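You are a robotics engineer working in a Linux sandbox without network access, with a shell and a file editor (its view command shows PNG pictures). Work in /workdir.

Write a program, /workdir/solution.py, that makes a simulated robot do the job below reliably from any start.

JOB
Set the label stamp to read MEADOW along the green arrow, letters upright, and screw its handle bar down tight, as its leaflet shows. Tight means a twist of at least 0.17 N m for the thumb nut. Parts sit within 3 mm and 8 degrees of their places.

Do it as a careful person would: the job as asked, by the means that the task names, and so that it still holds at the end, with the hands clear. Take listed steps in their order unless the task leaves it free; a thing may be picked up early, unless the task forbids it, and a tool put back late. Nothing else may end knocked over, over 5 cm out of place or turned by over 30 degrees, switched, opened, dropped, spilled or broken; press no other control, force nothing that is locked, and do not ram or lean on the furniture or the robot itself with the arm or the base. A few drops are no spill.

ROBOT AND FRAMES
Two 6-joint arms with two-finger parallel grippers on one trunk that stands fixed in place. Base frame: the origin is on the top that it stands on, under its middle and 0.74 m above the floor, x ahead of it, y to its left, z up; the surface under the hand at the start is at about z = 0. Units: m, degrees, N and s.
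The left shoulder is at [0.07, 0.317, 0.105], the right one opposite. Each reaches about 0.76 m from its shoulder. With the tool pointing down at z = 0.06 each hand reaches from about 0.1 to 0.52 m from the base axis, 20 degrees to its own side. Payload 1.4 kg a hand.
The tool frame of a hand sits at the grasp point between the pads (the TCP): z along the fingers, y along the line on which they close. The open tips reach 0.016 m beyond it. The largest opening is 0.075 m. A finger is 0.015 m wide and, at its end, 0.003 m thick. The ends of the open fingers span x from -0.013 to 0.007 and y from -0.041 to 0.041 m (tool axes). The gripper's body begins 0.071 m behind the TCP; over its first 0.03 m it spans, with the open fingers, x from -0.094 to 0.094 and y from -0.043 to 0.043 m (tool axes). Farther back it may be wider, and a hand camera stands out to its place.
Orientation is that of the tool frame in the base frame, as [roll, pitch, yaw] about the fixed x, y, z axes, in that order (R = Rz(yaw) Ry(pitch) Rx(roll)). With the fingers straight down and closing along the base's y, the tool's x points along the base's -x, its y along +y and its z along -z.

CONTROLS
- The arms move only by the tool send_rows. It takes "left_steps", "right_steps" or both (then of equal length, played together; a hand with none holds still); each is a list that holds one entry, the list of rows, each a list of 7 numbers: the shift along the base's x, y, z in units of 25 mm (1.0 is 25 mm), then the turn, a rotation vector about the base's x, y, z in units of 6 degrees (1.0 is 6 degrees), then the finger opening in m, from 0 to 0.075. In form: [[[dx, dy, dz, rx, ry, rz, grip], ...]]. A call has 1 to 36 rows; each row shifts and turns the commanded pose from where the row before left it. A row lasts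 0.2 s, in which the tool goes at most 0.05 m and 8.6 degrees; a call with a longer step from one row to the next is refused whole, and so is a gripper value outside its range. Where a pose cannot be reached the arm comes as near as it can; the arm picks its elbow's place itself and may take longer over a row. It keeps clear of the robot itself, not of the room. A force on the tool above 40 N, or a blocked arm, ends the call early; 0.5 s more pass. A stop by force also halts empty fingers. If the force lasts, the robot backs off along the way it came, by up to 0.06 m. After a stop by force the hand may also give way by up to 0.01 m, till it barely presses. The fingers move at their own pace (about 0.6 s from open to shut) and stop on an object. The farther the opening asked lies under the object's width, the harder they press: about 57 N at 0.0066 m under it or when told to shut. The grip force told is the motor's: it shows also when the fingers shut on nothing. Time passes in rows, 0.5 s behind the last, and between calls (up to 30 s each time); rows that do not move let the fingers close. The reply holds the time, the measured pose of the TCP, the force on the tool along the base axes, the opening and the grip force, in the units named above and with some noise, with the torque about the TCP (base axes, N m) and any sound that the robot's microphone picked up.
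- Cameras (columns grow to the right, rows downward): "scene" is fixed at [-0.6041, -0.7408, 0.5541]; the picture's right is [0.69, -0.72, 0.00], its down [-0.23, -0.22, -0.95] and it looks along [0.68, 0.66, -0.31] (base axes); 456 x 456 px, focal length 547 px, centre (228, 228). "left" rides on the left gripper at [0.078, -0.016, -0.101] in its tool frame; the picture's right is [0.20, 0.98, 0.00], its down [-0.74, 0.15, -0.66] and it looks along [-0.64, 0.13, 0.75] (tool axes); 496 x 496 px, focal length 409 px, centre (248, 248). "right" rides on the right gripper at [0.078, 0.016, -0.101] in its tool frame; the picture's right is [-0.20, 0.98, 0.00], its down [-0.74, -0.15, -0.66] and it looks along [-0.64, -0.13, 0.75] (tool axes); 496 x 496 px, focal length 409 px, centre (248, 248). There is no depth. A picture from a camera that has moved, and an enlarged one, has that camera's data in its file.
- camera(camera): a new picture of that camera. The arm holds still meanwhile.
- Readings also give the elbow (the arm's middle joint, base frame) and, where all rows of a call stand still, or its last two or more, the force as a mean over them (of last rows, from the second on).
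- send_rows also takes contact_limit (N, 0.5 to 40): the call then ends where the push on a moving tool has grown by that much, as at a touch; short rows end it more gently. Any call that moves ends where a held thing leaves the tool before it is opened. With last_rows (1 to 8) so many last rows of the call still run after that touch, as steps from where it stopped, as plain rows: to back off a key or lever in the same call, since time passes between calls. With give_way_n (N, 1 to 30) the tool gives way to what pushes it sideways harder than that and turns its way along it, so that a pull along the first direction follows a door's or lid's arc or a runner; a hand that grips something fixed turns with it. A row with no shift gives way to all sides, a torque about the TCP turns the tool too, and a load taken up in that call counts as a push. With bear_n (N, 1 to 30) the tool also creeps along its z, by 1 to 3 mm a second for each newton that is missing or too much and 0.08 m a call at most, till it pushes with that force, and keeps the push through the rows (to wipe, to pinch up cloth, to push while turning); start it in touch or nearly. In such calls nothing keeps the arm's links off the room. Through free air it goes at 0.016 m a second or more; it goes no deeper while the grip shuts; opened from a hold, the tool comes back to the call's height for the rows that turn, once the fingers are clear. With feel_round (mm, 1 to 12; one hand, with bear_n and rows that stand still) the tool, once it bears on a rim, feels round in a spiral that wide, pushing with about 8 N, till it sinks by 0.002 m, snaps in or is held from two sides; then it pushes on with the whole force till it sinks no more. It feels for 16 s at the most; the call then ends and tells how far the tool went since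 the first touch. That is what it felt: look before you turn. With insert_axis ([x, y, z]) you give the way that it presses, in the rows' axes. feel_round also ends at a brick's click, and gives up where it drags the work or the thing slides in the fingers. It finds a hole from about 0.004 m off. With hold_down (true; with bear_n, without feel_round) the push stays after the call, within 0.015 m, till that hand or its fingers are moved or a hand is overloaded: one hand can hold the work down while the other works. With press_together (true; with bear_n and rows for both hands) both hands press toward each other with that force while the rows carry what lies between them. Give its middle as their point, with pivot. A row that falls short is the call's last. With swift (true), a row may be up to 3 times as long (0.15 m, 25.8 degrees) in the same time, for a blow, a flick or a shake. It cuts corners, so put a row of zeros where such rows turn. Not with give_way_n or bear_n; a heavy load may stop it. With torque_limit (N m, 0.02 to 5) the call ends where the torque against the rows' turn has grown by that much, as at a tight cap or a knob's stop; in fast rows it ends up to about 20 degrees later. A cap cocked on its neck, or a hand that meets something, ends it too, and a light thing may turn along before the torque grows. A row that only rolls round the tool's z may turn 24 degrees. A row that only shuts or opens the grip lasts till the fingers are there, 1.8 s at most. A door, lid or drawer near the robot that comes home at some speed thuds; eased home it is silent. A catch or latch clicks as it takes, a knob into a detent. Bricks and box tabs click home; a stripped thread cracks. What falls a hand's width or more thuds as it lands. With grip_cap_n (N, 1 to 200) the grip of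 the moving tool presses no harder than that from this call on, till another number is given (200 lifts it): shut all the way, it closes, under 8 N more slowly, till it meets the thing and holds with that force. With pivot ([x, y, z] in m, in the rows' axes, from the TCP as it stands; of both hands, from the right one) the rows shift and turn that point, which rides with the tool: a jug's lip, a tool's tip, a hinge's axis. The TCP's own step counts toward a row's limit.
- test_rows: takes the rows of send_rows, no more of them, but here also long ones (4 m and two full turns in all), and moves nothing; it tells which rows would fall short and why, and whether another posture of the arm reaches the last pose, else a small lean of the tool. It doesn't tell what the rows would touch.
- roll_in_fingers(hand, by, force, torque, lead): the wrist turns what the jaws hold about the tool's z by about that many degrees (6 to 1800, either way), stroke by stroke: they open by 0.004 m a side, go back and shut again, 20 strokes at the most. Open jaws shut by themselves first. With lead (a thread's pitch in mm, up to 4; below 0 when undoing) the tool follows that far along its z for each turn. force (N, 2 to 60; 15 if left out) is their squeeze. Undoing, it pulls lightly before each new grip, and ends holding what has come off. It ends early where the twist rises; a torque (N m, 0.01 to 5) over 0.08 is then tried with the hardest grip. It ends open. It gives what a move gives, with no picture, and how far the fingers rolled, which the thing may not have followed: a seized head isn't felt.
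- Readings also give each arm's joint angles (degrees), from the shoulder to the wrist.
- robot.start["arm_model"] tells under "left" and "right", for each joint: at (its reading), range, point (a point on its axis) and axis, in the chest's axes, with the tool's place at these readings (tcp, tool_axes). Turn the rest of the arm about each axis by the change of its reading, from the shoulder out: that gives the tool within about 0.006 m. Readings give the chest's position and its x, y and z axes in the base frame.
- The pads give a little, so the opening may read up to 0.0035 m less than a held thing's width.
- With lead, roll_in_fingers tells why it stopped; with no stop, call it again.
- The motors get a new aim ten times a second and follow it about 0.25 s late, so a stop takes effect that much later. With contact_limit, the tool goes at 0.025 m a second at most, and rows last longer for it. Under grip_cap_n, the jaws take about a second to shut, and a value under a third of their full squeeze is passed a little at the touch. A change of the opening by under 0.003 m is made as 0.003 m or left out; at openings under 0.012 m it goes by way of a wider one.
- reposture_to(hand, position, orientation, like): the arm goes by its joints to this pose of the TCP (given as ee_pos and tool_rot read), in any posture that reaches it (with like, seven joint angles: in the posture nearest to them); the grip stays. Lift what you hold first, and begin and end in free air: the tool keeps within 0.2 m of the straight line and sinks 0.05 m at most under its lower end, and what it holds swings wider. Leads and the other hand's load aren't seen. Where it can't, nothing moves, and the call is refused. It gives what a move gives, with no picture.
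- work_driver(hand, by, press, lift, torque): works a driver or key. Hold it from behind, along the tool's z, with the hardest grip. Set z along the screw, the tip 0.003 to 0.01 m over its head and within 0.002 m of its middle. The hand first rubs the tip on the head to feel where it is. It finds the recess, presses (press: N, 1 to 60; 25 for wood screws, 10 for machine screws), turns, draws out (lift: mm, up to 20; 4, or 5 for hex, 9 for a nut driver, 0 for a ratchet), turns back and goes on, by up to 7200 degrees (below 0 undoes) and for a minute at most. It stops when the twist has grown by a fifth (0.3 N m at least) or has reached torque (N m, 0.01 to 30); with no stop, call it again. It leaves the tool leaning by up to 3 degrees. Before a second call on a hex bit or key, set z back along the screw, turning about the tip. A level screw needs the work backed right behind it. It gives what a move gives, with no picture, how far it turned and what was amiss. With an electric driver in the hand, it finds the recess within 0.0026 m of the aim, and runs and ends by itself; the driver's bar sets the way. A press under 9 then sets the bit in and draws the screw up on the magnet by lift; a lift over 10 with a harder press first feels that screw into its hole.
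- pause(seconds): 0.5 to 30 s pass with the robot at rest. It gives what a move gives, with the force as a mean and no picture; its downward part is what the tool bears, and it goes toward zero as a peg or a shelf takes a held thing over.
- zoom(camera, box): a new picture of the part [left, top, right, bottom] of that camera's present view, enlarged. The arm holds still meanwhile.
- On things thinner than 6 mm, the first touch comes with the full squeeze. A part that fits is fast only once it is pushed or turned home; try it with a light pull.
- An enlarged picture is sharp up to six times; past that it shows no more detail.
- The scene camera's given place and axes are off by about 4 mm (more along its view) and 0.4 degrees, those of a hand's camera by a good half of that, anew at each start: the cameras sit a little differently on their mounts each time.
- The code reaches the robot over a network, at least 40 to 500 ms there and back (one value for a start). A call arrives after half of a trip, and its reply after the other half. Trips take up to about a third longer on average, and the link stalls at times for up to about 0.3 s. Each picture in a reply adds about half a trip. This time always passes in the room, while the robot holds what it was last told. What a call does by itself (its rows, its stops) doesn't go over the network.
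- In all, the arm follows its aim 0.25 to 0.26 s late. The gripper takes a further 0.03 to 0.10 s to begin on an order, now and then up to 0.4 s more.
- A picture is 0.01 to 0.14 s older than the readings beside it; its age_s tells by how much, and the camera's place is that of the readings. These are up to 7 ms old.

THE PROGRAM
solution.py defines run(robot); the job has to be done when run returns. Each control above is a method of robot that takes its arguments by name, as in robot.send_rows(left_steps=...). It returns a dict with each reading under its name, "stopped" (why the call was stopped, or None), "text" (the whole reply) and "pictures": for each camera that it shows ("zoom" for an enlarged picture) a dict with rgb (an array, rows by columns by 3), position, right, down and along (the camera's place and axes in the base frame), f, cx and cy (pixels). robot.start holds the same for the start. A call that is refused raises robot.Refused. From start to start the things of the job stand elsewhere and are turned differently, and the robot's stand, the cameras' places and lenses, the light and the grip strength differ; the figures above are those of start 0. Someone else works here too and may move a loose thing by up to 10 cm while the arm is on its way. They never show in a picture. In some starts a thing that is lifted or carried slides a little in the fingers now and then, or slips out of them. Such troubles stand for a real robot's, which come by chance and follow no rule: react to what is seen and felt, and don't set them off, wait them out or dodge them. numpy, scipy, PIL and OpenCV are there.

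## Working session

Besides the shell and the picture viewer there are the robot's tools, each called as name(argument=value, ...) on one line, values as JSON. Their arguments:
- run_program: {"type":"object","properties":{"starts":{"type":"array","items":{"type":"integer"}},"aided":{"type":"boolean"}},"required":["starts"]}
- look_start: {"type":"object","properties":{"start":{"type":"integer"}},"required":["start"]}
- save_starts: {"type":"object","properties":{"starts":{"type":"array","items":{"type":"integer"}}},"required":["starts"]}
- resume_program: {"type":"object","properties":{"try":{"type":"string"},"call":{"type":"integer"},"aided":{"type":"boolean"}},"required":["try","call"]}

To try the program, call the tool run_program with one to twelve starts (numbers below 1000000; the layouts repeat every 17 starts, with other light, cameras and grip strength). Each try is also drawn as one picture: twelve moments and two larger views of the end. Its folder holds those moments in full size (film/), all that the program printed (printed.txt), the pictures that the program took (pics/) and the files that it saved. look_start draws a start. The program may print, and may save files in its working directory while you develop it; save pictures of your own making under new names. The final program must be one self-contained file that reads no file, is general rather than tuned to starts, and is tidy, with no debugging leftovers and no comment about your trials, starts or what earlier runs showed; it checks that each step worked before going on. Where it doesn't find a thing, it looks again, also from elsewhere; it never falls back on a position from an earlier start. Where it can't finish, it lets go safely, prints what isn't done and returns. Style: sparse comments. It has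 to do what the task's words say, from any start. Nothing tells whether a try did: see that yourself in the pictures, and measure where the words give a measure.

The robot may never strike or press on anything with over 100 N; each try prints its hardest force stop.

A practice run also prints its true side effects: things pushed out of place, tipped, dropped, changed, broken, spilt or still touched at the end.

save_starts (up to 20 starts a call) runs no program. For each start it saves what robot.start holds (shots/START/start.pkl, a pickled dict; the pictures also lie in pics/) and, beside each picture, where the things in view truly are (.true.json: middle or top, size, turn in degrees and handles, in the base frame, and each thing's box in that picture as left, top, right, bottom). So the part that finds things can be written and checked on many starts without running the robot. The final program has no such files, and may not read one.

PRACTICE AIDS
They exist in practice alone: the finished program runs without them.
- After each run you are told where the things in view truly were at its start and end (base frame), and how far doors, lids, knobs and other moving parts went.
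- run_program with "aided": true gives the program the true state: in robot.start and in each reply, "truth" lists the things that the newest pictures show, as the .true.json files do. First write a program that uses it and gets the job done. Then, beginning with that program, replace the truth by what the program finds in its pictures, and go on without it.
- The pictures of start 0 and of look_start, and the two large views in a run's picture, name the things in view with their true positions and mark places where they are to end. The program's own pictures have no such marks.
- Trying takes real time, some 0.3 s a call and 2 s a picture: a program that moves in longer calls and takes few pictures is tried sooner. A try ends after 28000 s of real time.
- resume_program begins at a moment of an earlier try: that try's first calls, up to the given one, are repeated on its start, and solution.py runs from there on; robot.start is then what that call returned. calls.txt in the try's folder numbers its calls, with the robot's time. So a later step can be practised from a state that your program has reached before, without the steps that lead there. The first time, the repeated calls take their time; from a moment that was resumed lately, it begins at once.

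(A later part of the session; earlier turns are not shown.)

```bash
cd /workdir && wc -l src/* dev/* && cat build.sh && cat src/0_base.py src/1_vision.py
```

```text
  146 src/0_base.py
  183 src/1_vision.py
  137 src/2_models.py
  255 src/3_arm.py
   72 src/4_plan.py
  131 src/5_world.py
   12 src/6_find.py
  153 src/7_job.py
   36 dev/a2.py
   31 dev/base.py
   10 dev/dbg.py
   18 dev/e1.py
   17 dev/e2.py
   28 dev/e3.py
   22 dev/e4.py
   27 dev/geo.py
   69 dev/hooks.py
  101 dev/k2.py
   31 dev/kin.py
   10 dev/layouts.py
   12 dev/off.py
   22 dev/truth.py
  192 dev/v2.py
   13 dev/x1.py
 1728 total
#!/bin/bash
cd /workdir; if [ -z "$1" ]; then cat src/[0-9]_*.py > solution.py; else cat src/[0-9]_*.py dev/hooks.py dev/truth.py dev/$1.py > solution.py; fi; python3 -m py_compile solution.py && wc -l solution.py
"""Sets the label stamp to MEADOW, lays the handle bar on its studs and screws both thumb nuts tight."""
import cv2
import numpy as np
from scipy.spatial import ConvexHull
from scipy.spatial.transform import Rotation

MM = 0.001
DEG = np.pi / 180
EX, EY, EZ = np.eye(3)
DOWN = np.diag([-1.0, 1.0, -1.0])


class Setback(Exception):
    """A step did not work; the job looks again and retries."""


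# ---------------------------------------------------------------- geometry

def rot(w):
    return cv2.Rodrigues(np.asarray(w, float))[0]


def unrot(R):
    return Rotation.from_matrix(R).as_rotvec()


def rx(deg):
    return rot(EX * deg * DEG)


def ry(deg):
    return rot(EY * deg * DEG)


def rz(deg):
    return rot(EZ * deg * DEG)


def pose(R=np.eye(3), p=(0, 0, 0)):
    T = np.eye(4)
    T[:3, :3], T[:3, 3] = R, p
    return T


def shift(x=0.0, y=0.0, z=0.0):
    return pose(p=(x, y, z))


def about(point, R):
    return pose(R, point - R @ point)


def inv(T):
    return pose(T[:3, :3].T, -T[:3, :3].T @ T[:3, 3])


def carry(T, P):
    return np.asarray(P) @ T[:3, :3].T + T[:3, 3]


def nudge(X, d):
    return X @ pose(rot(d[3:]), d[:3])


def gap(A, B):
    D = inv(A) @ B
    return np.r_[D[:3, 3], unrot(D[:3, :3])]


def apart(A, B):
    """Distance in m and angle in degrees between two poses."""
    d = gap(A, B)
    return norm(d[:3]), norm(d[3:]) / DEG


def norm(v):
    return np.linalg.norm(v, axis=-1)


def bearing(v):
    return np.arctan2(v[1], v[0]) / DEG


def corners(x, y, z):
    return np.array([[a, b, c] for a in x for b in y for c in z], float)


def ring(r, z, x=0.0, n=16):
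    a = np.arange(n) * 2 * np.pi / n
    return np.c_[x + r * np.cos(a), r * np.sin(a), np.full(n, float(z))]


def rect(x0, x1, y0, y1, z):
    return np.array([[x0, y0, z], [x1, y0, z], [x1, y1, z], [x0, y1, z]], float)


class Chain:
    """One arm's kinematics. Angles: base, shoulder, elbow, wrist pitch, wrist yaw, roll; 0 with the tool down."""
    USED = [0, 1, 3, 4, 5, 6]
    ZERO = np.array([0, 0, 90, 90, 90, 0.0])
    AXES = np.array([EZ, EY, EY, EY, EX, EZ])

    def __init__(self, start, hand):
        model, chest = start["arm_model"][hand], np.array(start["chest position"])
        at, span, point, axis = (np.array(model[k], float)[self.USED] for k in ("at", "range", "point", "axis"))
        T, points, axes = np.eye(4), [], []
        for a, p, d in zip(axis, point + chest, self.ZERO - at):
            points.append(carry(T, p))
            axes.append(T[:3, :3] @ a)
            T = T @ about(p, rot(a / norm(a) * d * DEG))
        sign = np.sign((np.array(axes) * self.AXES).sum(1))
        self.low, self.high = np.sort((span - self.ZERO[:, None]) * sign[:, None], axis=1).T
        self.points = np.array(points)
        self.points[:, 1] = self.points[0, 1]
        self.points[4:, 0], self.points[4:, 2] = points[5][0], points[4][2]
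        self.tcp = carry(T, np.array(model["tcp"]) + chest)
        self.tcp[1] = self.points[0, 1]
        self.base = self.points[0] * [1, 1, 0]

    def fk(self, q):
        T = np.eye(4)
        for a, p, d in zip(self.AXES, self.points, q):
            T = T @ about(p, rot(a * d * DEG))
        return T @ pose(DOWN, self.tcp)

    def ik(self, T):
        """Takes one pose or an array of them; gives NaN out of reach."""
        R = T[..., :3, :3] @ DOWN
        x, y, z = np.moveaxis(T[..., :3, 3] - R @ (self.tcp - self.points[4]) - self.base, -1, 0)
        base = np.arctan2(y, x)
        c, s = np.cos(base)[..., None], np.sin(base)[..., None]
        out, across = c * R[..., 0, :] + s * R[..., 1, :], c * R[..., 1, :] - s * R[..., 0, :]
        pitch = np.arctan2(out[..., 2], R[..., 2, 2])
        yaw, roll = -np.arcsin(np.clip(across[..., 2], -1, 1)), np.arctan2(across[..., 0], across[..., 1])
        shoulder, elbow, wrist, centre = (self.points[1:5] - self.base) @ [1j, 0, 1]
        d = z + 1j * np.hypot(x, y) - (centre - wrist) * np.exp(1j * pitch) - shoulder
        upper, fore = elbow - shoulder, wrist - elbow
        a, b, c = abs(upper), abs(fore), abs(d)
        with np.errstate(invalid="ignore"):
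            q1 = np.angle(d / upper) - np.arccos((a * a + c * c - b * b) / (2 * a * c))
            q2 = np.arccos((c * c - a * a - b * b) / (2 * a * b)) - np.angle(fore / upper)
        return np.stack([base, q1, q2, pitch - q1 - q2, yaw, roll], -1) / DEG

    def margin(self, q):
        return np.nan_to_num(np.minimum(q - self.low, self.high - q).min(-1), nan=-90)


# ---------------------------------------------------------------- fitting shapes to pictures

ANY, BRIGHT, GREEN = np.zeros(3), np.ones(3) / 3 ** 0.5, np.array([-0.85, 0.1, -0.5])


class Solid:
    """A convex body, from points in mm."""

    def __init__(self, *points):
        self.points = np.vstack(points) * MM
        self.planes = np.unique(ConvexHull(self.points).equations.round(7), axis=0)

    def hides(self, eye, P, grow):
        n, d = self.planes[:, :3], self.planes[:, 3] - grow
        b = (P - eye) @ n.T
        b[np.abs(b) < 1e-12] = 1e-12
        t = -(n @ eye + d) / b
        enter, leave = np.where(b < 0, t, -np.inf).max(1), np.where(b > 0, t, np.inf).min(1)
        return (enter < leave) & (enter < 1) & (leave > 0)


class Shape:
    """Edges, in mm. A row holds point, tangent, the colour of the left side, weight and the face's normal."""

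    def __init__(self, *solids):
        self.rows, self.walls, self.solids = np.zeros((0, 13)), [], solids

    def add(self, P, t, colour=ANY, weight=1.0, facing=(0, 0, 0)):
        rest = np.tile(np.r_[colour, weight, facing], (len(P), 1))
        self.rows = np.vstack([self.rows, np.c_[P * MM, np.broadcast_to(t, P.shape), rest]])

    def line(self, a, b, step, trim=0.8, **look):
        a, b = np.array(a, float), np.array(b, float)
        size = norm(b - a)
        trim = min(trim, size / 3)
        n = max(1, round((size - 2 * trim) / step))
        t = (b - a) / size
        self.add(a + np.outer(trim + (np.arange(n) + 0.5) / n * (size - 2 * trim), t), t, **look)

    def loop(self, points, step, **look):
        for a, b in zip(points, np.roll(points, -1, 0)):
            self.line(a, b, step, **look)

    def circle(self, r, z, x=0.0, n=32, **look):
        P = ring(r, z, x, n)
        self.add(P, np.cross(EZ, P - [x, 0, z]) / r, **look)

    def wall(self, r, z0, z1, x=0.0, n=6):
        self.walls.append((r * MM, np.linspace(z0, z1, n + 2)[1:-1] * MM, x * MM))

    def visible(self, X, blockers=()):
        """The rows seen with the shape at X in the camera; blockers are (solid, its pose in the camera, margin)."""
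        eye = inv(X)[:3, 3]
        rows = [self.rows]
        for r, heights, x in self.walls:
            d = np.hypot(eye[0] - x, eye[1])
            for side in (-1, 1) if d > 1.5 * r else ():
                a = np.arctan2(eye[1], eye[0] - x) + side * np.arccos(r / d)
                rows += [[x + r * np.cos(a), r * np.sin(a), z, 0, 0, 1, 0, 0, 0, 1, 0, 0, 0] for z in heights]
        rows = np.vstack(rows)
        sight, facing = eye - rows[:, :3], rows[:, 10:]
        rows = rows[~facing.any(1) | ((sight * facing).sum(1) > 0.25 * norm(sight))]
        for solid in self.solids:
            rows = rows[~solid.hides(eye, rows[:, :3], -0.25 * MM)]
        for solid, Y, margin in blockers:
            Z = inv(Y)
            rows = rows[~solid.hides(Z[:3, 3], carry(Z @ X, rows[:, :3]), margin)]
        return rows


class View:
    def __init__(self, picture):
        self.rgb = np.asarray(picture["rgb"])
        self.f, self.c = picture["f"], np.array([picture["cx"], picture["cy"]]) - 0.5
        self.size = np.array(self.rgb.shape[1::-1])
        u, _, v = np.linalg.svd(np.array([picture["right"], picture["down"], picture["along"]], float).T)
        self.told = pose(u @ v, picture["position"])
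        self.img = cv2.GaussianBlur(self.rgb.astype(np.float32), (0, 0), 0.7)
        self.gain = np.clip(110 / np.median(self.img.max(2)), 0.8, 2.0)
        self.blockers = []

    def project(self, P):
        return self.c + self.f * P[..., :2] / np.maximum(P[..., 2:], 1e-4)

    def ray(self, uv):
        d = np.r_[(uv - self.c) / self.f, 1]
        return d / norm(d)

    def inside(self, uv, border=0):
        return ((uv > border) & (uv < self.size - 1 - border)).all(-1)

    def sample(self, uv, img=None):
        img = self.img if img is None else img
        return cv2.remap(img, np.float32(uv), None, cv2.INTER_LINEAR, borderMode=cv2.BORDER_REPLICATE)

    def edges(self, shape, X):
        rows = shape.visible(X, self.blockers)
        P = carry(X, rows[:, :3])
        uv = self.project(P)
        t = self.project(P + rows[:, 3:6] @ X[:3, :3].T * 1e-4) - uv
        t /= norm(t)[:, None] + 1e-12
        ok = self.inside(uv, 3) & (P[:, 2] > 0.02)
        return rows[ok], uv[ok], np.c_[t[ok, 1], -t[ok, 0]]

    def measure(self, rows, uv, n, reach):
        """How far along its normal each edge lies in the picture, and how clear it is."""
        line = uv[:, None] + np.arange(-reach - 2, reach + 3)[:, None] * n[:, None]
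        t = 1.3 * (n[:, ::-1] * [1, -1])[:, None]
        profile = (self.sample(line) + self.sample(line + t) + self.sample(line - t)) / 3 * self.gain
        ahead, behind = profile[:, 2:], profile[:, :-2]
        g = (ahead - behind) / np.sqrt((ahead + behind).mean(2, keepdims=True) / 200 + 0.15)
        colour, tint = rows[:, None, 6:9], g - g.mean(2, keepdims=True)
        g = np.where(colour.any(2), (g * colour).sum(2), np.sqrt((g ** 2).sum(2) + 2 * (tint ** 2).sum(2)))
        s = np.arange(-reach, reach + 1)
        a, b, c = g[:, :-2], g[:, 1:-1], g[:, 2:]
        merit = ((b >= a) & (b > c) & (b > 8)) * np.sqrt(np.abs(b)) * np.exp(-0.5 * (s / (0.7 * reach)) ** 2)
        i, k = np.arange(len(g)), merit.argmax(1)
        a, b, c, found = a[i, k], b[i, k], c[i, k], merit[i, k] > 0
        return found * (s[k] + 0.5 * (c - a) / np.maximum(2 * b - a - c, 1e-3)), found * np.clip(b / 30, 0, 1)


class Fit:
    """The pose X in the camera at which a shape best matches the edges, given a prior pose and its covariance."""

    def __init__(self, views, shape, X, prior, spread, reaches=(6, 4, 3, 2, 2)):
        self.X, self.share, self.count, hold = X, 0.0, 0, np.linalg.inv(spread)
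        for reach in reaches:
            found = []
            for view in views:
                rows, uv, n = view.edges(shape, self.X)
                if len(rows):
                    offset, clear = view.measure(rows, uv, n, reach)
                    found.append((view, rows, uv + offset[:, None] * n, n, clear))
            self.count = sum(f[1][:, 9].sum() for f in found)
            if self.count < 12:
                self.share = 0.0
                return
            for scale in (0.5, 0.35, 0.25):
                self.weigh(found, scale * reach + 0.2)
                self.X = nudge(self.X, np.linalg.solve(self.info + hold, self.pull - hold @ gap(prior, self.X)))
        self.weigh(found, 0.7)

    def weigh(self, found, scale):
        self.info, self.pull, self.share = np.zeros((6, 6)), np.zeros(6), 0.0
        for view, rows, target, n, clear in found:
            P = carry(self.X, rows[:, :3])
            e = ((target - view.project(P)) * n).sum(1)
            zoom = view.f / P[:, 2]
            d = np.c_[n, -(n * P[:, :2]).sum(1) / P[:, 2]] * zoom[:, None] @ self.X[:3, :3]
            J = np.c_[d, np.cross(rows[:, :3], d)]
            noise = np.hypot(0.3, 0.15 * MM * zoom)
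            # Neighbouring edges err alike, so all of them count as only a few.
            w = clear * rows[:, 9] / (1 + (e / (scale + noise - 0.3)) ** 2) ** 2 / noise ** 2 * 16 / max(self.count, 60)
            self.info += (J.T * w) @ J
            self.pull += J.T @ (w * e)
            self.share += rows[:, 9] @ ((clear > 0.3) & (np.abs(e) < 0.6 + 1.5 * noise)) / self.count


def slide(view, shape, poses, reach):
    """Swings each pose across the picture to where its edges match best. Gives (score, pose), the best first."""
    reach = int(min(reach, 150))
    step = max(1, round(reach / 14))
    blur = cv2.GaussianBlur(view.img, (0, 0), 0.8 * step)
    gx, gy = (cv2.Sobel(blur, -1, *order) * view.gain * max(step, 1.5) / 4 for order in ((1, 0), (0, 1)))
    s = np.arange(-(reach // step), reach // step + 1) * step
    grid = np.stack(np.meshgrid(s, s), -1).reshape(-1, 2)
    results = []
    for X in poses:
        rows, uv, n = view.edges(shape, X)
        if len(rows) < 12:
            continue
        pick = np.linspace(0, len(rows) - 1, min(len(rows), 160)).astype(int)
        rows, uv, n = rows[pick], uv[pick], np.float32(n[pick])
        at = uv[:, None] + grid
        g = view.sample(at, gx) * n[:, :1, None] + view.sample(at, gy) * n[:, 1:, None]
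        colour = rows[:, None, 6:9]
        g = np.where(colour.any(2), (g * colour).sum(2), norm(g)) * view.inside(at)
        score = rows[:, 9] @ np.tanh(g / 45) / (rows[:, 9].sum() + 4)
        swing = np.cross(view.ray(uv.mean(0)), view.ray(uv.mean(0) + grid[score.argmax()]))
        results.append((score.max(), pose(rot(swing)) @ X))
    return sorted(results, key=lambda r: -r[0])
```

```bash
cd /workdir && cat src/2_models.py src/3_arm.py
```

```text
# ---------------------------------------------------------------- the parts, in mm

WORD = "MEADOW"
PLATE_TOP, POCKET_PITCH, STUD_X, COLLAR_TOP, STUD_TOP = 28.0, 22.0, 85.0, 17.45, 43.2
SHANK, BLOCK_TOP, BAR_THICK, NUT_TOP = 17.55, 34.0, 12.0, 14.0
TIP = 16 * MM * EZ

# Height on the top face, height on the front face, and outlines with the ink to their left, capitals 100 high.
GLYPHS = {
    "M": (11.85, 11.3, [[0, 0, 19, 0, 18, 82, 43, 0, 58, 0, 84, 82, 83, 0, 102, 0, 102, 100, 74, 100, 51, 25, 28, 100,
                         0, 100]]),
    "E": (13.85, 11.5, [[0, 0, 82, 0, 82, 16, 21, 16, 21, 42, 74, 42, 74, 59, 21, 59, 21, 84, 79, 84, 79, 100, 0, 100]]),
    "A": (13.85, 11.5, [[0, 0, 21, 0, 30, 26, 68, 26, 77, 0, 98, 0, 61, 100, 36, 100], [34, 41, 49, 85, 63, 41]]),
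    "D": (13.8, 11.5, [[0, 0, 42, 0, 66, 6, 83, 24, 89, 51, 83, 77, 65, 95, 38, 100, 0, 100],
                       [21, 16, 21, 84, 40, 84, 60, 75, 68, 51, 60, 25, 40, 16]]),
    "O": (13.8, 11.5, [[37, -1, 64, -1, 88, 12, 101, 37, 101, 63, 88, 88, 64, 101, 37, 101, 13, 88, 0, 63, 0, 37, 13, 12],
                       [42, 15, 28, 24, 21, 41, 21, 59, 28, 76, 42, 85, 59, 85, 73, 76, 80, 59, 80, 41, 73, 24, 59, 15]]),
    "W": (10.25, 9.9, [[26, 0, 51, 0, 68, 79, 86, 0, 111, 0, 137, 100, 116, 100, 98, 20, 80, 100, 56, 100, 39, 20, 21,
                        100, 0, 100]]),
}


def block_shape(letter):
    s = Shape(Solid(corners((-10, 10), (-12, 12), (SHANK, BLOCK_TOP))),
              Solid(corners((-8.15, 8.15), (-8.15, 8.15), (2.8, SHANK)), rect(-6.8, 6.8, -6.8, 6.8, 0)))
    for z in (SHANK, BLOCK_TOP - 0.1):
        s.loop(rect(-9.9, 9.9, -11.9, 11.9, z), 2, trim=1.5)
    s.loop(rect(-8.15, 8.15, -8.15, 8.15, 2.8), 2, weight=0.5)
    for x, y, _ in rect(-1, 1, -1, 1, 0):
        s.line((9.8 * x, 11.8 * y, SHANK), (9.8 * x, 11.8 * y, BLOCK_TOP), 2, trim=1.5)
        s.line((8.1 * x, 8.1 * y, 2.8), (8.1 * x, 8.1 * y, SHANK), 2)
    ink = -BRIGHT if letter == "E" else BRIGHT
    top, front, outlines = GLYPHS[letter]
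    middle = np.array([max(outlines[0][::2]) / 2, 50])
    for outline in outlines:
        u, v = (np.reshape(outline, (-1, 2)) - middle).T / 100
        s.loop(np.c_[u * top, 2.35 + v * top, 0 * u + BLOCK_TOP], 2, colour=ink, facing=EZ)
        s.loop(np.c_[u * front, 0 * u - 12, 25.7 + v * front], 2, colour=ink, facing=-EY)
    s.loop(rect(-6.9, 6.9, -9.3, -7.3, BLOCK_TOP), 1.2, colour=ink, facing=EZ)
    return s


def nut_shape():
    s = Shape(Solid(ring(12, 3.9, n=32), ring(12, NUT_TOP, n=32)), Solid(ring(7.55, 0, n=32), ring(7.55, 3.9, n=32)))
    s.circle(11.9, NUT_TOP - 0.1, n=44)
    s.circle(11.9, 3.9, n=44)
    s.circle(7.55, 0, n=24)
    s.circle(3.2, NUT_TOP, n=18, colour=-BRIGHT, facing=EZ)
    s.circle(3.2, 0, n=18, colour=BRIGHT, facing=-EZ)
    s.wall(12, 3.9, NUT_TOP)
    s.wall(7.55, 0, 3.9, n=2)
    return s


def bar_shape():
    s = Shape(Solid(corners((-100, 100), (-15, 15), (0, BAR_THICK - 1))), Solid(ring(11.2, BAR_THICK), ring(8, 34)),
              Solid(ring(9, 34, n=24), ring(14.9, 41, n=24), ring(14.9, 56, n=24), ring(8, 64, n=24)))
    s.loop(rect(-99.8, 99.8, -14.8, 14.8, BAR_THICK - 0.3), 4, facing=EZ)
    s.loop(rect(-99.8, 99.8, -14.8, 14.8, 0.3), 4)
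    for x, y, _ in rect(-99.8, 99.8, -14.8, 14.8, 0):
        s.line((x, y, 0), (x, y, BAR_THICK), 3)
    for x in (-STUD_X, STUD_X):
        s.circle(3.5, BAR_THICK - 1, x, 16, colour=-BRIGHT, facing=EZ)
    s.circle(11.2, BAR_THICK, n=24)
    s.wall(14.9, 41, 56, n=8)
    s.wall(8, 23, 30, n=3)
    return s


def frame_shape():
    studs = [Solid(ring(r, 0, x), ring(r, z, x)) for x in (-STUD_X, STUD_X) for r, z in ((7, COLLAR_TOP), (2.9, STUD_TOP))]
    s = Shape(Solid(corners((-112, 112), (-34, 34), (-PLATE_TOP, -2))),
              Solid(corners((-132, 132), (-12, 12), (-PLATE_TOP, -20))), *studs)
    s.loop(rect(-100, 100, -22, 22, 0), 4, colour=BRIGHT, facing=EZ)
    for i in range(len(WORD)):
        x = (i - 2.5) * POCKET_PITCH
        rim = rect(x - 8.35, x + 8.35, -8.35, 8.35, -1.2)
        for k in range(4):
            s.line(rim[k - 1], rim[k], 3, trim=2, colour=-BRIGHT, weight=0.3 if k % 2 else 1.0, facing=EZ)
    s.loop([(55.35, -20.65, 0), (63.9, -16.5, 0), (55.35, -12.35, 0)], 1.5, colour=GREEN, facing=EZ)
    s.line((-64, -17.46, 0), (54, -17.46, 0), 5, colour=GREEN, facing=EZ)
    s.line((54, -15.54, 0), (-64, -15.54, 0), 5, colour=GREEN, facing=EZ)
    for x in (-STUD_X, STUD_X):
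        s.wall(6.95, 0, COLLAR_TOP, x)
        s.wall(2.9, COLLAR_TOP, STUD_TOP - 1, x, 8)
        s.circle(6.95, COLLAR_TOP, x, 20, weight=0.5)
        s.circle(6.95, 0, x, 20, weight=0.5)
        s.circle(1.85, STUD_TOP, x, 8, weight=0.5)
    return s


def holder_shape():
    s = Shape(Solid(corners((-78, 78), (-58, 58), (0, 18))))
    s.loop(rect(-78, 78, -58, 58, 18), 5, facing=EZ)
    s.loop(rect(-78, 78, -58, 58, 0), 5)
    return s


def leaflet_shape():
    """The origin lies in the middle of the sheet's foot; it leans back along y."""
    return Shape(*[Solid(corners((-212, 212), (y, 193), (0, 2 * y + 15))) for y in range(0, 132, 8)])


def fingers_shape(opening):
    s = Shape()
    profile = ((2.15, 15), (4.94, 0), (6.51, -10), (10.32, -20), (18.81, -40))
    for side in (-1, 1):
        y = opening / MM / 2
        for (y0, z0), (y1, z1) in zip(profile, profile[1:]):
            s.line((7.29, side * (y + y0), z0), (7.29, side * (y + y1), z1), 1.5, trim=0.3)
        s.line((-5.7, side * (y - 0.58), 13), (-35.45, side * (y + 0.91), -20), 1.5)
        s.line((5, side * y, 16), (-3, side * y, 16), 1.5)
        s.line((6.29, side * (y + 0.6), 16), (6.29, side * (y + 2), 16), 0.3, trim=0, weight=2)
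    return s


def gripper_solids(opening):
    y = opening / MM / 2
    finger = np.r_[corners((-5, 7.3), (y, y + 2), (16,)), corners((-94, 7.3), (y, y + 25), (-62,))]
    return [Solid(finger), Solid(finger * [1, -1, 1]), Solid(corners((-94, 12), (-60, 60), (-95, -62)))]


def gripper_points(opening, camera):
    """Points on the fingers and points on the rest of the hand, in the tool's frame."""
    y, fingers = opening / MM / 2, []
    for z in (16, 10, 4, -4, -14, -26, -40, -55):
        thick = np.interp(-z, (-16, 10, 55), (2, 6.5, 23))
        back = np.interp(-z, (-16, 0, 62), (-6, -20, -90))
        for x in np.linspace(back, 7.3, int((7.3 - back) / 10) + 2):
            fingers += [(x, side * (y + t), z) for side in (-1, 1) for t in (0, thick)]
    half = max(43, y + 23)
    body = np.r_[corners(np.linspace(-94, 10, 6), np.linspace(-half, half, 6), (-62,)),
                 corners((-94, -42, 10), (-half, 0, half), (-95,)), ring(35, -140, -44, 8), ring(45, -200, -44, 8),
                 corners((-14, 14), (-14, 14), (-18, 8)) + camera / MM, np.linspace((10, 0, -105), camera / MM, 4)]
    return np.array(fingers) * MM, body * MM


# ---------------------------------------------------------------- what is known about arms and things

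class Belief:
    """A Kalman filter over the errors of both arms and the poses of the things."""

    def __init__(self):
        self.x, self.P = np.zeros(0), np.zeros((0, 0))

    def add(self, sigma):
        part = slice(len(self.x), len(self.x) + len(sigma))
        self.x, self.P = np.pad(self.x, (0, len(sigma))), np.pad(self.P, (0, len(sigma)))
        self.fade(part, 0, sigma)
        return part

    def fade(self, part, keep, sigma):
        self.x[part] *= keep
        self.P[part] *= keep
        self.P[:, part] *= keep
        self.P[part, part] += np.diag(np.square(sigma))

    def expect(self, arm, thing):
        """The thing's pose in the arm's camera, and how that depends on the state."""
        X = inv(arm.camera()) @ thing.pose
        H = np.zeros((6, len(self.x)))
        for i in np.r_[arm.part, thing.part]:
            self.x[i] += 1e-5
            H[:, i] = gap(X, inv(arm.camera()) @ thing.pose) / 1e-5
            self.x[i] -= 1e-5
        return X, H

    def surprise(self, arm, thing, seen, noise):
        X, H = self.expect(arm, thing)
        e = gap(X, seen)
        return e @ np.linalg.solve(H @ self.P @ H.T + noise, e)

    def update(self, arm, thing, seen, noise):
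        before = self.x.copy()
        for _ in range(2):
            X, H = self.expect(arm, thing)
            K = np.linalg.solve(H @ self.P @ H.T + noise, H @ self.P).T
            self.x = before + K @ (gap(X, seen) + H @ (self.x - before))
        A = np.eye(len(self.x)) - K @ H
        self.P = A @ self.P @ A.T + K @ noise @ K.T


class Thing:
    def __init__(self, belief, name, kind, shape):
        self.belief, self.name, self.kind, self.shape = belief, name, kind, shape
        self.part, self.home, self.seated = belief.add(np.ones(6)), None, False
        self.points = np.vstack([solid.points for solid in shape.solids])
        self.middle = (self.points.min(0) + self.points.max(0)) / 2
        self.radius = norm(self.points - self.middle).max()

    @property
    def known(self):
        return self.home is not None

    @property
    def pose(self):
        d = self.belief.x[self.part]
        return pose(rot(d[3:]) @ self.home[:3, :3], self.home[:3, 3] + d[:3])

    @property
    def centre(self):
        return carry(self.pose, self.middle)

    def put(self, X, across, turn, height=0.2 * MM, tilt=0.1):
        self.home = X
        self.belief.fade(self.part, 0, [across, across, height, tilt * DEG, tilt * DEG, turn * DEG])

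    def flat(self, X):
        """The nearest pose in which the thing rests on the table."""
        k = np.abs(X[2, :3]).argmax()
        up = X[:3, k] * np.sign(X[2, k])
        lean = np.cross(up, EZ)
        X = about(carry(X, self.middle), rot(lean * np.arccos(min(up[2], 1)) / (norm(lean) + 1e-12))) @ X
        return shift(z=-carry(X, self.points)[:, 2].min()) @ X


# ---------------------------------------------------------------- one arm with its hand and camera

class Arm:
    # Joint offsets, sag, play and passing errors in degrees; then the base's pose and the hand's turn.
    DOUBT = np.r_[1.0, 1.5, 1.5, 2.0, 2.0, 2.0, 0, 0.7, 0.7, 0.5, 0.5, 0, 0.15, 0.05, 0.05, 0.1, 0.1, 0.1,
                  [2 * MM] * 3, [0.2 * DEG] * 3, [0.25 * DEG] * 3, [0.15] * 6]
    WIDE = 0.075

    def __init__(self, robot, hand, belief):
        self.robot, self.hand, self.belief = robot, hand, belief
        self.chain, self.part = Chain(robot.start, hand), belief.add(self.DOUBT)
        self.side = np.sign(self.chain.base[1])
        # How far each joint trails its aim when it moves up and when it moves down.
        self.lag = np.array([[0.42, 1.2, 0.85, 0.65, 0.85, 0.8], [-0.42, -1.45, -1.1, -0.65, -0.85, -0.8]])
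        self.q, self.aim, self.slack = None, None, np.zeros(6)
        self.opening, self.load, self.hold = self.WIDE, None, None
        self.note(robot.start)
        self.told_mount = inv(self.chain.fk(self.q)) @ View(robot.start["pictures"][hand]).told
        self.mount = self.told_mount

    def note(self, reply):
        R = Rotation.from_euler("xyz", reply[self.hand + "_tool_rot"], degrees=True).as_matrix()
        self.width = reply[self.hand + "_grip_width"]
        self.moved_to(self.chain.ik(pose(R, reply[self.hand + "_ee_pos"])))
        return reply

    def moved_to(self, q):
        if self.q is not None:
            self.slack = np.clip(self.slack + (q - self.q) / 0.3, -1, 1)
            keep = np.exp(-norm(q - self.q) / 30)
            passing = slice(self.part.stop - 6, self.part.stop)
            self.belief.fade(passing, keep, self.DOUBT[-6:] * np.sqrt(1 - keep ** 2))
        self.q = q

    def bend(self, q):
        x = self.belief.x[self.part]
        upper, fore, tool = np.moveaxis(np.cumsum(q[..., 1:4], -1), -1, 0) * DEG
        weight = np.stack([0 * tool, np.sin(upper) + 0.6 * np.cos(fore), np.cos(fore), np.sin(tool),
                           np.sin(q[..., 4] * DEG), 0 * tool], -1)
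        return x[:6] + x[6:12] * weight + x[12:18] * self.slack + x[27:]

    def ends(self):
        x = self.belief.x[self.part]
        return shift(*x[18:21]) @ about(self.chain.base, rot(x[21:24])), pose(rot(x[24:27]))

    def tool(self, q=None):
        """Where the tool truly is at these readings."""
        q = self.q if q is None else q
        base, hand = self.ends()
        return base @ self.chain.fk(q + self.bend(q)) @ hand

    def joints(self, T):
        base, hand = self.ends()
        q = self.chain.ik(inv(base) @ T @ inv(hand))
        return q - self.bend(q - self.bend(q))

    def camera(self):
        return self.tool() @ self.mount

    def see(self, box=None):
        if box is None:
            view = View(self.robot.camera(camera=self.hand)["pictures"][self.hand])
        else:
            view = View(self.robot.zoom(camera=self.hand, box=box)["pictures"]["zoom"])
        self.moved_to(self.chain.ik(view.told @ inv(self.told_mount)))
        return view

    def find_mount(self):
        """Places the camera on the hand by the outline of the open fingers."""
        view, shape, told = self.see(), fingers_shape(self.width), inv(self.told_mount)
        X = pose(told[:3, :3], slide(view, shape, [told], 22)[0][1][:3, 3])
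        fit = Fit([view], shape, X, told, np.diag([3 * MM] * 3 + [0.1 * DEG] * 3) ** 2, (10, 6, 4, 3, 2))
        if fit.share > 0.75:
            self.mount = inv(fit.X)
        return fit.share > 0.75

    def take_aim(self):
        """Makes the commanded pose known again after the robot has stopped or moved by itself."""
        self.aim = np.clip(self.q, self.chain.low + 1, self.chain.high - 1)
        T = self.chain.fk(self.aim)
        angles = Rotation.from_matrix(T[:3, :3]).as_euler("xyz", degrees=True)
        self.note(self.robot.reposture_to(hand=self.hand, position=T[:3, 3].tolist(), orientation=angles.tolist()))

    def send(self, aims, **options):
        if self.aim is None:
            self.take_aim()
        rows, A = [], self.chain.fk(self.aim)
        for aim in aims:
            self.aim = np.clip(aim, self.chain.low + 0.3, self.chain.high - 0.3)
            B = self.chain.fk(self.aim)
            step = np.r_[(B - A)[:3, 3] / 0.025, unrot(B[:3, :3] @ A[:3, :3].T) / DEG / 6]
            n = int(max(norm(step[:3]) / 1.9, norm(step[3:]) / 1.4)) + 1
            rows += [(step / n).tolist() + [self.opening]] * n
            A = B
        for i in range(0, len(rows), 36):
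            reply = self.note(self.robot.send_rows(**{self.hand + "_steps": [rows[i:i + 36]]}, **options))
            if reply["stopped"]:
                self.aim = None
                raise Setback(f"the {self.hand} arm stopped: {reply['stopped']}")

    def follow(self, path, pace=0.04, press=False):
        """Goes along a path of joint angles, aiming ahead of each joint by its friction."""
        path = np.vstack([self.q, path])
        steps = [apart(self.chain.fk(a), self.chain.fk(b)) for a, b in zip(path, path[1:])]
        cost = np.c_[np.array(steps) / [pace, 200 * pace], np.abs(np.diff(path, axis=0)) / (200 * pace)].max(1)
        cost = np.r_[0, np.cumsum(cost + 1e-6)]
        t = np.linspace(0, 1, int(1.4 * cost[-1]) + 2)[1:]
        t = cost[-1] * (t - 0.4 * np.sin(2 * np.pi * t) / (2 * np.pi))
        aims, at, way = [], self.q, np.zeros(6)
        for q in np.array([np.interp(t, cost, column) for column in path.T]).T:
            moves = np.abs(q - at) > 0.04
            way, at = np.where(moves, np.sign(q - at), way), np.where(moves, q, at)
            aims.append(at + (way > 0) * self.lag[0] + (way < 0) * self.lag[1])
        far = np.abs(path[-1] - self.q) > 1.0
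        self.send(aims + [aims[-1]] * 2 + ([] if press else [path[-1]]))
        if not press:
            short = np.clip(path[-1] - self.q, -0.5, 0.5)
            self.lag += 0.15 * short * far * np.array([way > 0, way < 0])

    def line(self, T, start=None):
        A = self.tool() if start is None else start
        turn, (length, angle) = unrot(T[:3, :3] @ A[:3, :3].T), apart(A, T)
        t = np.linspace(0, 1, int(max(length / 0.005, angle / 3)) + 2)[1:]
        path = self.joints(np.array([pose(rot(turn * u) @ A[:3, :3], A[:3, 3] + u * (T - A)[:3, 3]) for u in t]))
        if self.chain.margin(path).min() < -1:
            raise Setback(f"the {self.hand} arm cannot reach")
        return path

    def rise(self, T, height):
        """A path straight up from T, leaning the tool outward only as far as the wrist needs."""
        axis = np.cross(T[:3, 3] - self.chain.base, EZ)
        leans = np.array([about(T[:3, 3], rot(axis / norm(axis) * a * DEG)) @ T for a in np.arange(0, 50, 0.5)])
        path = []
        for z in np.linspace(0, height, int(height / 0.008) + 2)[1:]:
            q = self.joints(shift(z=z) @ leans)
            margin = np.minimum(self.chain.margin(q), 2.5)
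            if margin.max() < 0:
                break
            path.append(q[margin.argmax()])
        return path or [self.joints(T)]

    def miss(self, T, point, q):
        now = self.tool(q)
        return np.r_[carry(T, point) - carry(now, point), unrot(T[:3, :3] @ now[:3, :3].T)]

    def settle(self, T, point, within, above=0.0, tries=7):
        """Fine moves till the point of the tool is on its place in T, or will be once the shoulder sinks by `above`.

        The shoulder and the elbow stick and jump, so they are only used for larger errors. True if nothing had to move.
        """
        for attempt in range(tries):
            e = self.miss(T, point, self.q)
            J = np.array([e - self.miss(T, point, self.q + d) for d in np.eye(6) * 0.1]).T / 0.1
            sink = e[2] / J[2, 1]
            coarse = abs(e[2] + above) > 2.5 * MM
            if above:
                e = self.miss(T, point, self.q + np.eye(6)[1] * sink)
            coarse |= norm(e[3:5]) > 2.2 * DEG
            if not coarse and norm(e[:2]) < within and abs(e[5]) < 0.5 * DEG + within / 0.1:
                return attempt == 0
            if coarse:
                dq = self.joints(T) - self.q + np.eye(6)[1] * above / J[2, 1]
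            else:
                weight = np.array([1 / MM, 1 / MM, 0.2 / MM, 0.15 / DEG, 0.15 / DEG, 1 / DEG])
                A = np.vstack([J * weight[:, None], np.diag([0.1, 0.01 if above else 99, 99, 0.1, 0.1, 0.1])])
                dq = np.linalg.lstsq(A, np.r_[e * weight, np.zeros(6)], rcond=None)[0] * [1, 0, 0, 1, 1, 1]
            if self.chain.margin(self.q + dq) < -1:
                raise Setback(f"the {self.hand} arm cannot reach")
            self.follow([self.q + dq], 0.008)
        return False

    def grip(self, opening, **options):
        self.opening = float(opening)
        self.send([self.q if self.aim is None else self.aim] * 2, **options)
```

```bash
cd /workdir && cat src/4_plan.py src/5_world.py src/6_find.py
```

```text
# ---------------------------------------------------------------- grasps and room

class Grasps:
    """Tool poses in a part's frame: the jaws close along a level axis, about which the tool leans."""

    def __init__(self, headings, leans, tip_at, width, final, force, slides=(0,)):
        options = [(h, a, s) for h in headings for a in leans for s in slides]
        self.poses = []
        for heading, lean, aside in options:
            R = rz(heading) @ ry(-lean) @ DOWN
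            self.poses.append(pose(R, tip_at(R[:, 2], lean) * MM + R[:, 0] * aside * MM - R @ TIP))
        self.poses, self.force = np.array(self.poses), force
        self.width = np.array([width(h) for h, a, s in options]) * MM
        self.cost = np.array([0.2 * abs(s) for h, a, s in options])
        self.final = np.array([final(h, a, s) for h, a, s in options])


GRASPS = {
    "block": Grasps((0, 90, 180, 270), range(-180, 180, 10), lambda z, a: 25.8 * EZ + 2 * z, lambda h: 20 if h % 180 else 24,
                    lambda h, a, s: h % 180 == 0 and -10 <= a <= 30 and (s > 0) == (h == 180 and a < 20), 30, (0, 3)),
    "bar": Grasps(range(0, 360, 15), range(0, 40, 10), lambda z, a: 48 * EZ + 9 * z, lambda h: 30,
                  lambda h, a, s: 60 <= h % 180 <= 120, 45),
    "nut": Grasps(range(0, 360, 15), range(-180, 180, 10), lambda z, a: 9 * EZ + (5 - 2.5 * norm(z[:2])) * z,
                  lambda h: 24, lambda h, a, s: a == 0, 30),
}
PLAY = 0.018


class Ground:
    """Heights of all that stands on the table, as they are and grown sideways by a few margins."""
    CELL, CORNER, SIZE = 0.002, np.array([-0.3, -0.9]), np.array([650, 900])

    def __init__(self, bodies):
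        height = np.zeros(self.SIZE, np.float32)
        for P in sorted(bodies, key=lambda P: P[:, 2].max()):
            outline = cv2.convexHull(np.int32((P[:, 1::-1] - self.CORNER[::-1]) / self.CELL * 16))
            cv2.fillConvexPoly(height, outline, float(P[:, 2].max()), shift=4)
        self.grown = {m: cv2.dilate(height, cv2.getStructuringElement(cv2.MORPH_ELLIPSE, (m + 1, m + 1)))
                      for m in (2, 6, 10, 20)}

    def room(self, T, points, margin):
        """For each pose in T, the least height of the points over the grown ground."""
        P = np.float32(points) @ np.float32(T[..., :3, :3]).swapaxes(-1, -2) + np.float32(T[..., None, :3, 3])
        cell = np.clip(np.int32((P[..., :2] - np.float32(self.CORNER)) / self.CELL + 0.5), 0, self.SIZE - 1)
        return (P[..., 2] - self.grown[margin][cell[..., 0], cell[..., 1]]).min(-1)

    def hand_cost(self, T, opening, camera):
        fingers, body = gripper_points(opening, camera)
        tight = (self.room(T, fingers, 2) > 1 * MM) & (self.room(T, body, 6) > 4 * MM)
        cost = 3.0 * (self.room(T, fingers, 6) < 1 * MM) + 4.0 * (self.room(T, body, 10) < 8 * MM)
        return np.where(tight, cost + 1.5 * (self.room(T, body, 20) < 15 * MM), np.inf)


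def grasp_costs(arms, grasps, poses, ground, lift):
    """What each grasp costs with the part at each pose: an array by pose, arm and grasp; inf where it is impossible."""
    up = poses[:, 2, :3] @ grasps.poses[:, :3, 1:3].transpose(2, 1, 0)
    i, k = np.nonzero((np.abs(up[0]) < 0.2) & (up[1] < -0.5))
    T = poses[i] @ grasps.poses[k]
    lean = np.arccos(np.clip(-T[:, 2, 2], -1, 1)) / DEG
    costs = np.full((len(poses), len(arms), len(grasps.poses)), np.inf)
    for a, arm in enumerate(arms):
        q = arm.joints(T)
        margin = np.minimum(arm.chain.margin(q), arm.chain.margin(arm.joints(shift(z=lift) @ T)))
        for width in np.unique(grasps.width):
            ok = np.flatnonzero((margin > 2.5) & (grasps.width[k] == width))
            for part in np.array_split(ok, len(ok) // 2000 + 1):
                cost = ground.hand_cost(T[part], width + PLAY, arm.mount[:3, 3])
                cost += (lean[part] / 18) ** 2 + 4 / margin[part] + np.maximum(q[part, 1] - 55, 0) / 15
                costs[i[part], a, k[part]] = cost + grasps.cost[k[part]]
    return costs


# ---------------------------------------------------------------- looking and moving among the things

class Bench:
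    def __init__(self, robot):
        self.robot, self.belief = robot, Belief()
        self.arms = [Arm(robot, hand, self.belief) for hand in ("left", "right")]
        self.frame = Thing(self.belief, "frame", "frame", frame_shape())
        self.holder = Thing(self.belief, "letter holder", "holder", holder_shape())
        self.leaflet = Thing(self.belief, "leaflet", "leaflet", leaflet_shape())
        self.blocks = [Thing(self.belief, "letter " + c, "block", block_shape(c)) for c in WORD]
        self.bar = Thing(self.belief, "handle bar", "bar", bar_shape())
        self.nuts = [Thing(self.belief, "thumb nut", "nut", nut_shape()) for _ in range(2)]
        self.parts = [*self.blocks, self.bar, *self.nuts]
        self.things = [self.frame, self.holder, self.leaflet, *self.parts]

    def standing(self, *but):
        return [t for t in self.things if t.known and t not in but and all(t is not arm.load for arm in self.arms)]

    def ground(self, *but):
        bodies = [carry(t.pose, solid.points) for t in self.standing(*but) for solid in t.shape.solids]
        bodies += [ring(r, z) * MM for r, z in ((47, 45), (36, 85), (20, 600))]
        bodies += [ring(38, 400) * MM + arm.chain.base for arm in self.arms]
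        return Ground(bodies)

    def screen(self, arm, views, thing=None, centre=None):
        """Tells the views what may hide the thing."""
        camera, tool = inv(arm.camera()), inv(arm.mount)
        blockers = [(solid, tool, 1.5 * MM) for solid in gripper_solids(arm.width)]
        if arm.load and arm.load is not thing:
            blockers += [(solid, tool @ arm.hold, 1.5 * MM) for solid in arm.load.shape.solids]
        for other in self.standing(thing, self.leaflet) if centre is not None else ():
            if norm(other.centre - centre) < other.radius + thing.radius + 0.06:
                blockers += [(solid, camera @ other.pose, 0.7 * MM) for solid in other.shape.solids]
        for view in views:
            view.blockers = blockers

    def close_up(self, arm, view, P, radius):
        """An enlarged picture of a ball round the point P in the camera."""
        half = np.clip(view.f * radius / P[2], 42, view.size.min() / 2)
        u, v = np.clip(view.project(P), half, view.size - half)
        return arm.see([int(u - half), int(v - half), int(u + half), int(v + half)])

    def sight(self, arm, thing, views, drift=0.0):
        """Finds the thing near where it is thought to be, and learns from it. It may have shifted by `drift`."""
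        self.screen(arm, views, thing, thing.centre)
        X, H = self.belief.expect(arm, thing)
        loose = H[:, thing.part] * drift * np.array([1, 1, 0, 0, 0, 0.5 / thing.radius])
        spread = H @ self.belief.P @ H.T * 4 + loose @ loose.T + np.diag([0.5 * MM] * 3 + [0.3 * DEG] * 3) ** 2
        reach = 3 + 1.5 * np.sqrt(np.linalg.eigvalsh(spread[:3, :3])[-1]) * views[0].f / carry(X, thing.middle)[2]
        doubt = min(np.sqrt(spread[3:, 3:].trace()) / DEG, 30) if thing.kind != "nut" else 0
        step = 0.1 / thing.radius
        upright, middle = X[:3, :3] @ thing.pose[2, :3], carry(X, thing.middle)
        turns = np.arange(-(doubt // step), doubt // step + 1) * step * DEG
        starts = slide(views[0], thing.shape, [about(middle, rot(upright * a)) @ X for a in turns], reach)
        fits = [Fit(views, thing.shape, Y, X, spread) for Y in [X] + [Y for _, Y in starts[:2]]]
        return self.learn(arm, thing, max(fits, key=lambda fit: fit.share), drift > 0)

    def learn(self, arm, thing, fit, may_move):
        if fit.share < 0.68 or fit.count < 30:
            return False
        noise = np.linalg.inv(fit.info + np.diag([1 / 0.05] * 3 + [1.0] * 3) ** 2)
        seen = nudge(fit.X, noise @ fit.pull)
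        if may_move and self.belief.surprise(arm, thing, seen, noise) > 22:
            thing.put(thing.flat(arm.camera() @ fit.X), 0.02, 10)
        if self.belief.surprise(arm, thing, seen, noise) > 60:
            return False
        self.belief.update(arm, thing, seen, noise)
        return True

    def check_hold(self, arm, view=None):
        """Measures how the load sits in the fingers."""
        thing, view = arm.load, view or arm.see()
        if arm.width < 0.012:
            self.dropped(arm)
        X = inv(arm.mount) @ arm.hold
        views = [view] if thing.kind == "bar" else [self.close_up(arm, view, carry(X, thing.middle), thing.radius + 0.012)]
        self.screen(arm, views, thing)
        across = arm.hold[1, :3]
        spread = np.zeros((6, 6))
        spread[:3, :3] = (5 * MM) ** 2 * (np.eye(3) - 0.97 * np.outer(across, across))
        spread[3:, 3:] = (3 * DEG) ** 2 * (np.eye(3) + 8 * np.outer(across, across))
        fits = [Fit(views, thing.shape, X, X, spread, (9, 6, 4, 3, 2, 2))]
        if fits[0].share < 0.85:
            swings = [inv(arm.mount) @ about(TIP / 2, ry(a)) @ arm.hold for a in range(-40, 41, 5)]
            starts = slide(views[0], thing.shape, swings, 0.012 * views[0].f / 0.13)
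            fits += [Fit(views, thing.shape, Y, Y, spread, (9, 6, 4, 3, 2, 2)) for _, Y in starts[:4]]
        fit = max(fits, key=lambda fit: fit.share)
        if fit.share < 0.6:
            raise Setback(f"cannot see how the {thing.name} is held")
        arm.hold = arm.mount @ fit.X

    def dropped(self, arm):
        thing = arm.load
        thing.last, thing.home, arm.load = carry(arm.tool() @ arm.hold, thing.middle), None, None
        raise Setback(f"the {thing.name} slipped out")

    def swept(self, arm):
        points = list(gripper_points(arm.width if arm.load else max(arm.width, arm.opening), arm.mount[:3, 3]))
        if arm.load:
            P = arm.load.points
            points += [carry(arm.hold, P * [u, 1, 1]) for u in np.linspace(0, 1, 1 + int(arm.load.radius / 0.012))]
        return np.vstack(points)

    def travel(self, arm, T, final_pace=0.015):
        """Goes up, across and down to the tool pose T."""
        ground, points, here = self.ground(), self.swept(arm), arm.tool()
        for level in (0.10, 0.135, 0.17):
            up, down = (arm.rise(A, max(level - carry(A, points)[:, 2].min(), 0.001)) for A in (here, T))
            tucked = [np.r_[q[0], 0, -5, -5, 0, q[5]] for q in (up[-1], down[-1])]
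            for via in ([], tucked):
                stops = [up[-1], *via, down[-1]]
                across = np.vstack([np.linspace(a, b, int(np.abs(b - a).max() / 2) + 2) for a, b in zip(stops, stops[1:])])
                poses = np.array([arm.tool(q) for q in across])
                room = np.minimum(ground.room(poses, points, 20), ground.room(poses, points, 2) - 0.01)
                low = min(carry(A, points)[:, 2].min() for A in poses)
                if room.min() > min(0.008, room[0] - 0.002, room[-1] - 0.002) and low > 0.09:
                    arm.follow([*up, *across, *down[::-1], arm.joints(T)])
                    return
        raise Setback(f"no free way for the {arm.hand} arm")

    def park(self, arm):
        q = np.array([55 * arm.side, 0, -5, -5, 0, 0])
        if np.abs(arm.q - q).max() > 5:
            self.travel(arm, arm.tool(q))

    def use(self, arm):
        for other in self.arms:
            if other is not arm:
                self.park(other)


class Finder(Bench):
    def __init__(self, robot):
        super().__init__(robot)
        self.shunned = {}

    def bare(self, xy):
        return np.ones(len(xy), bool)

    def find(self, thing):
        if not thing.known:
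            raise Setback("lost")
```

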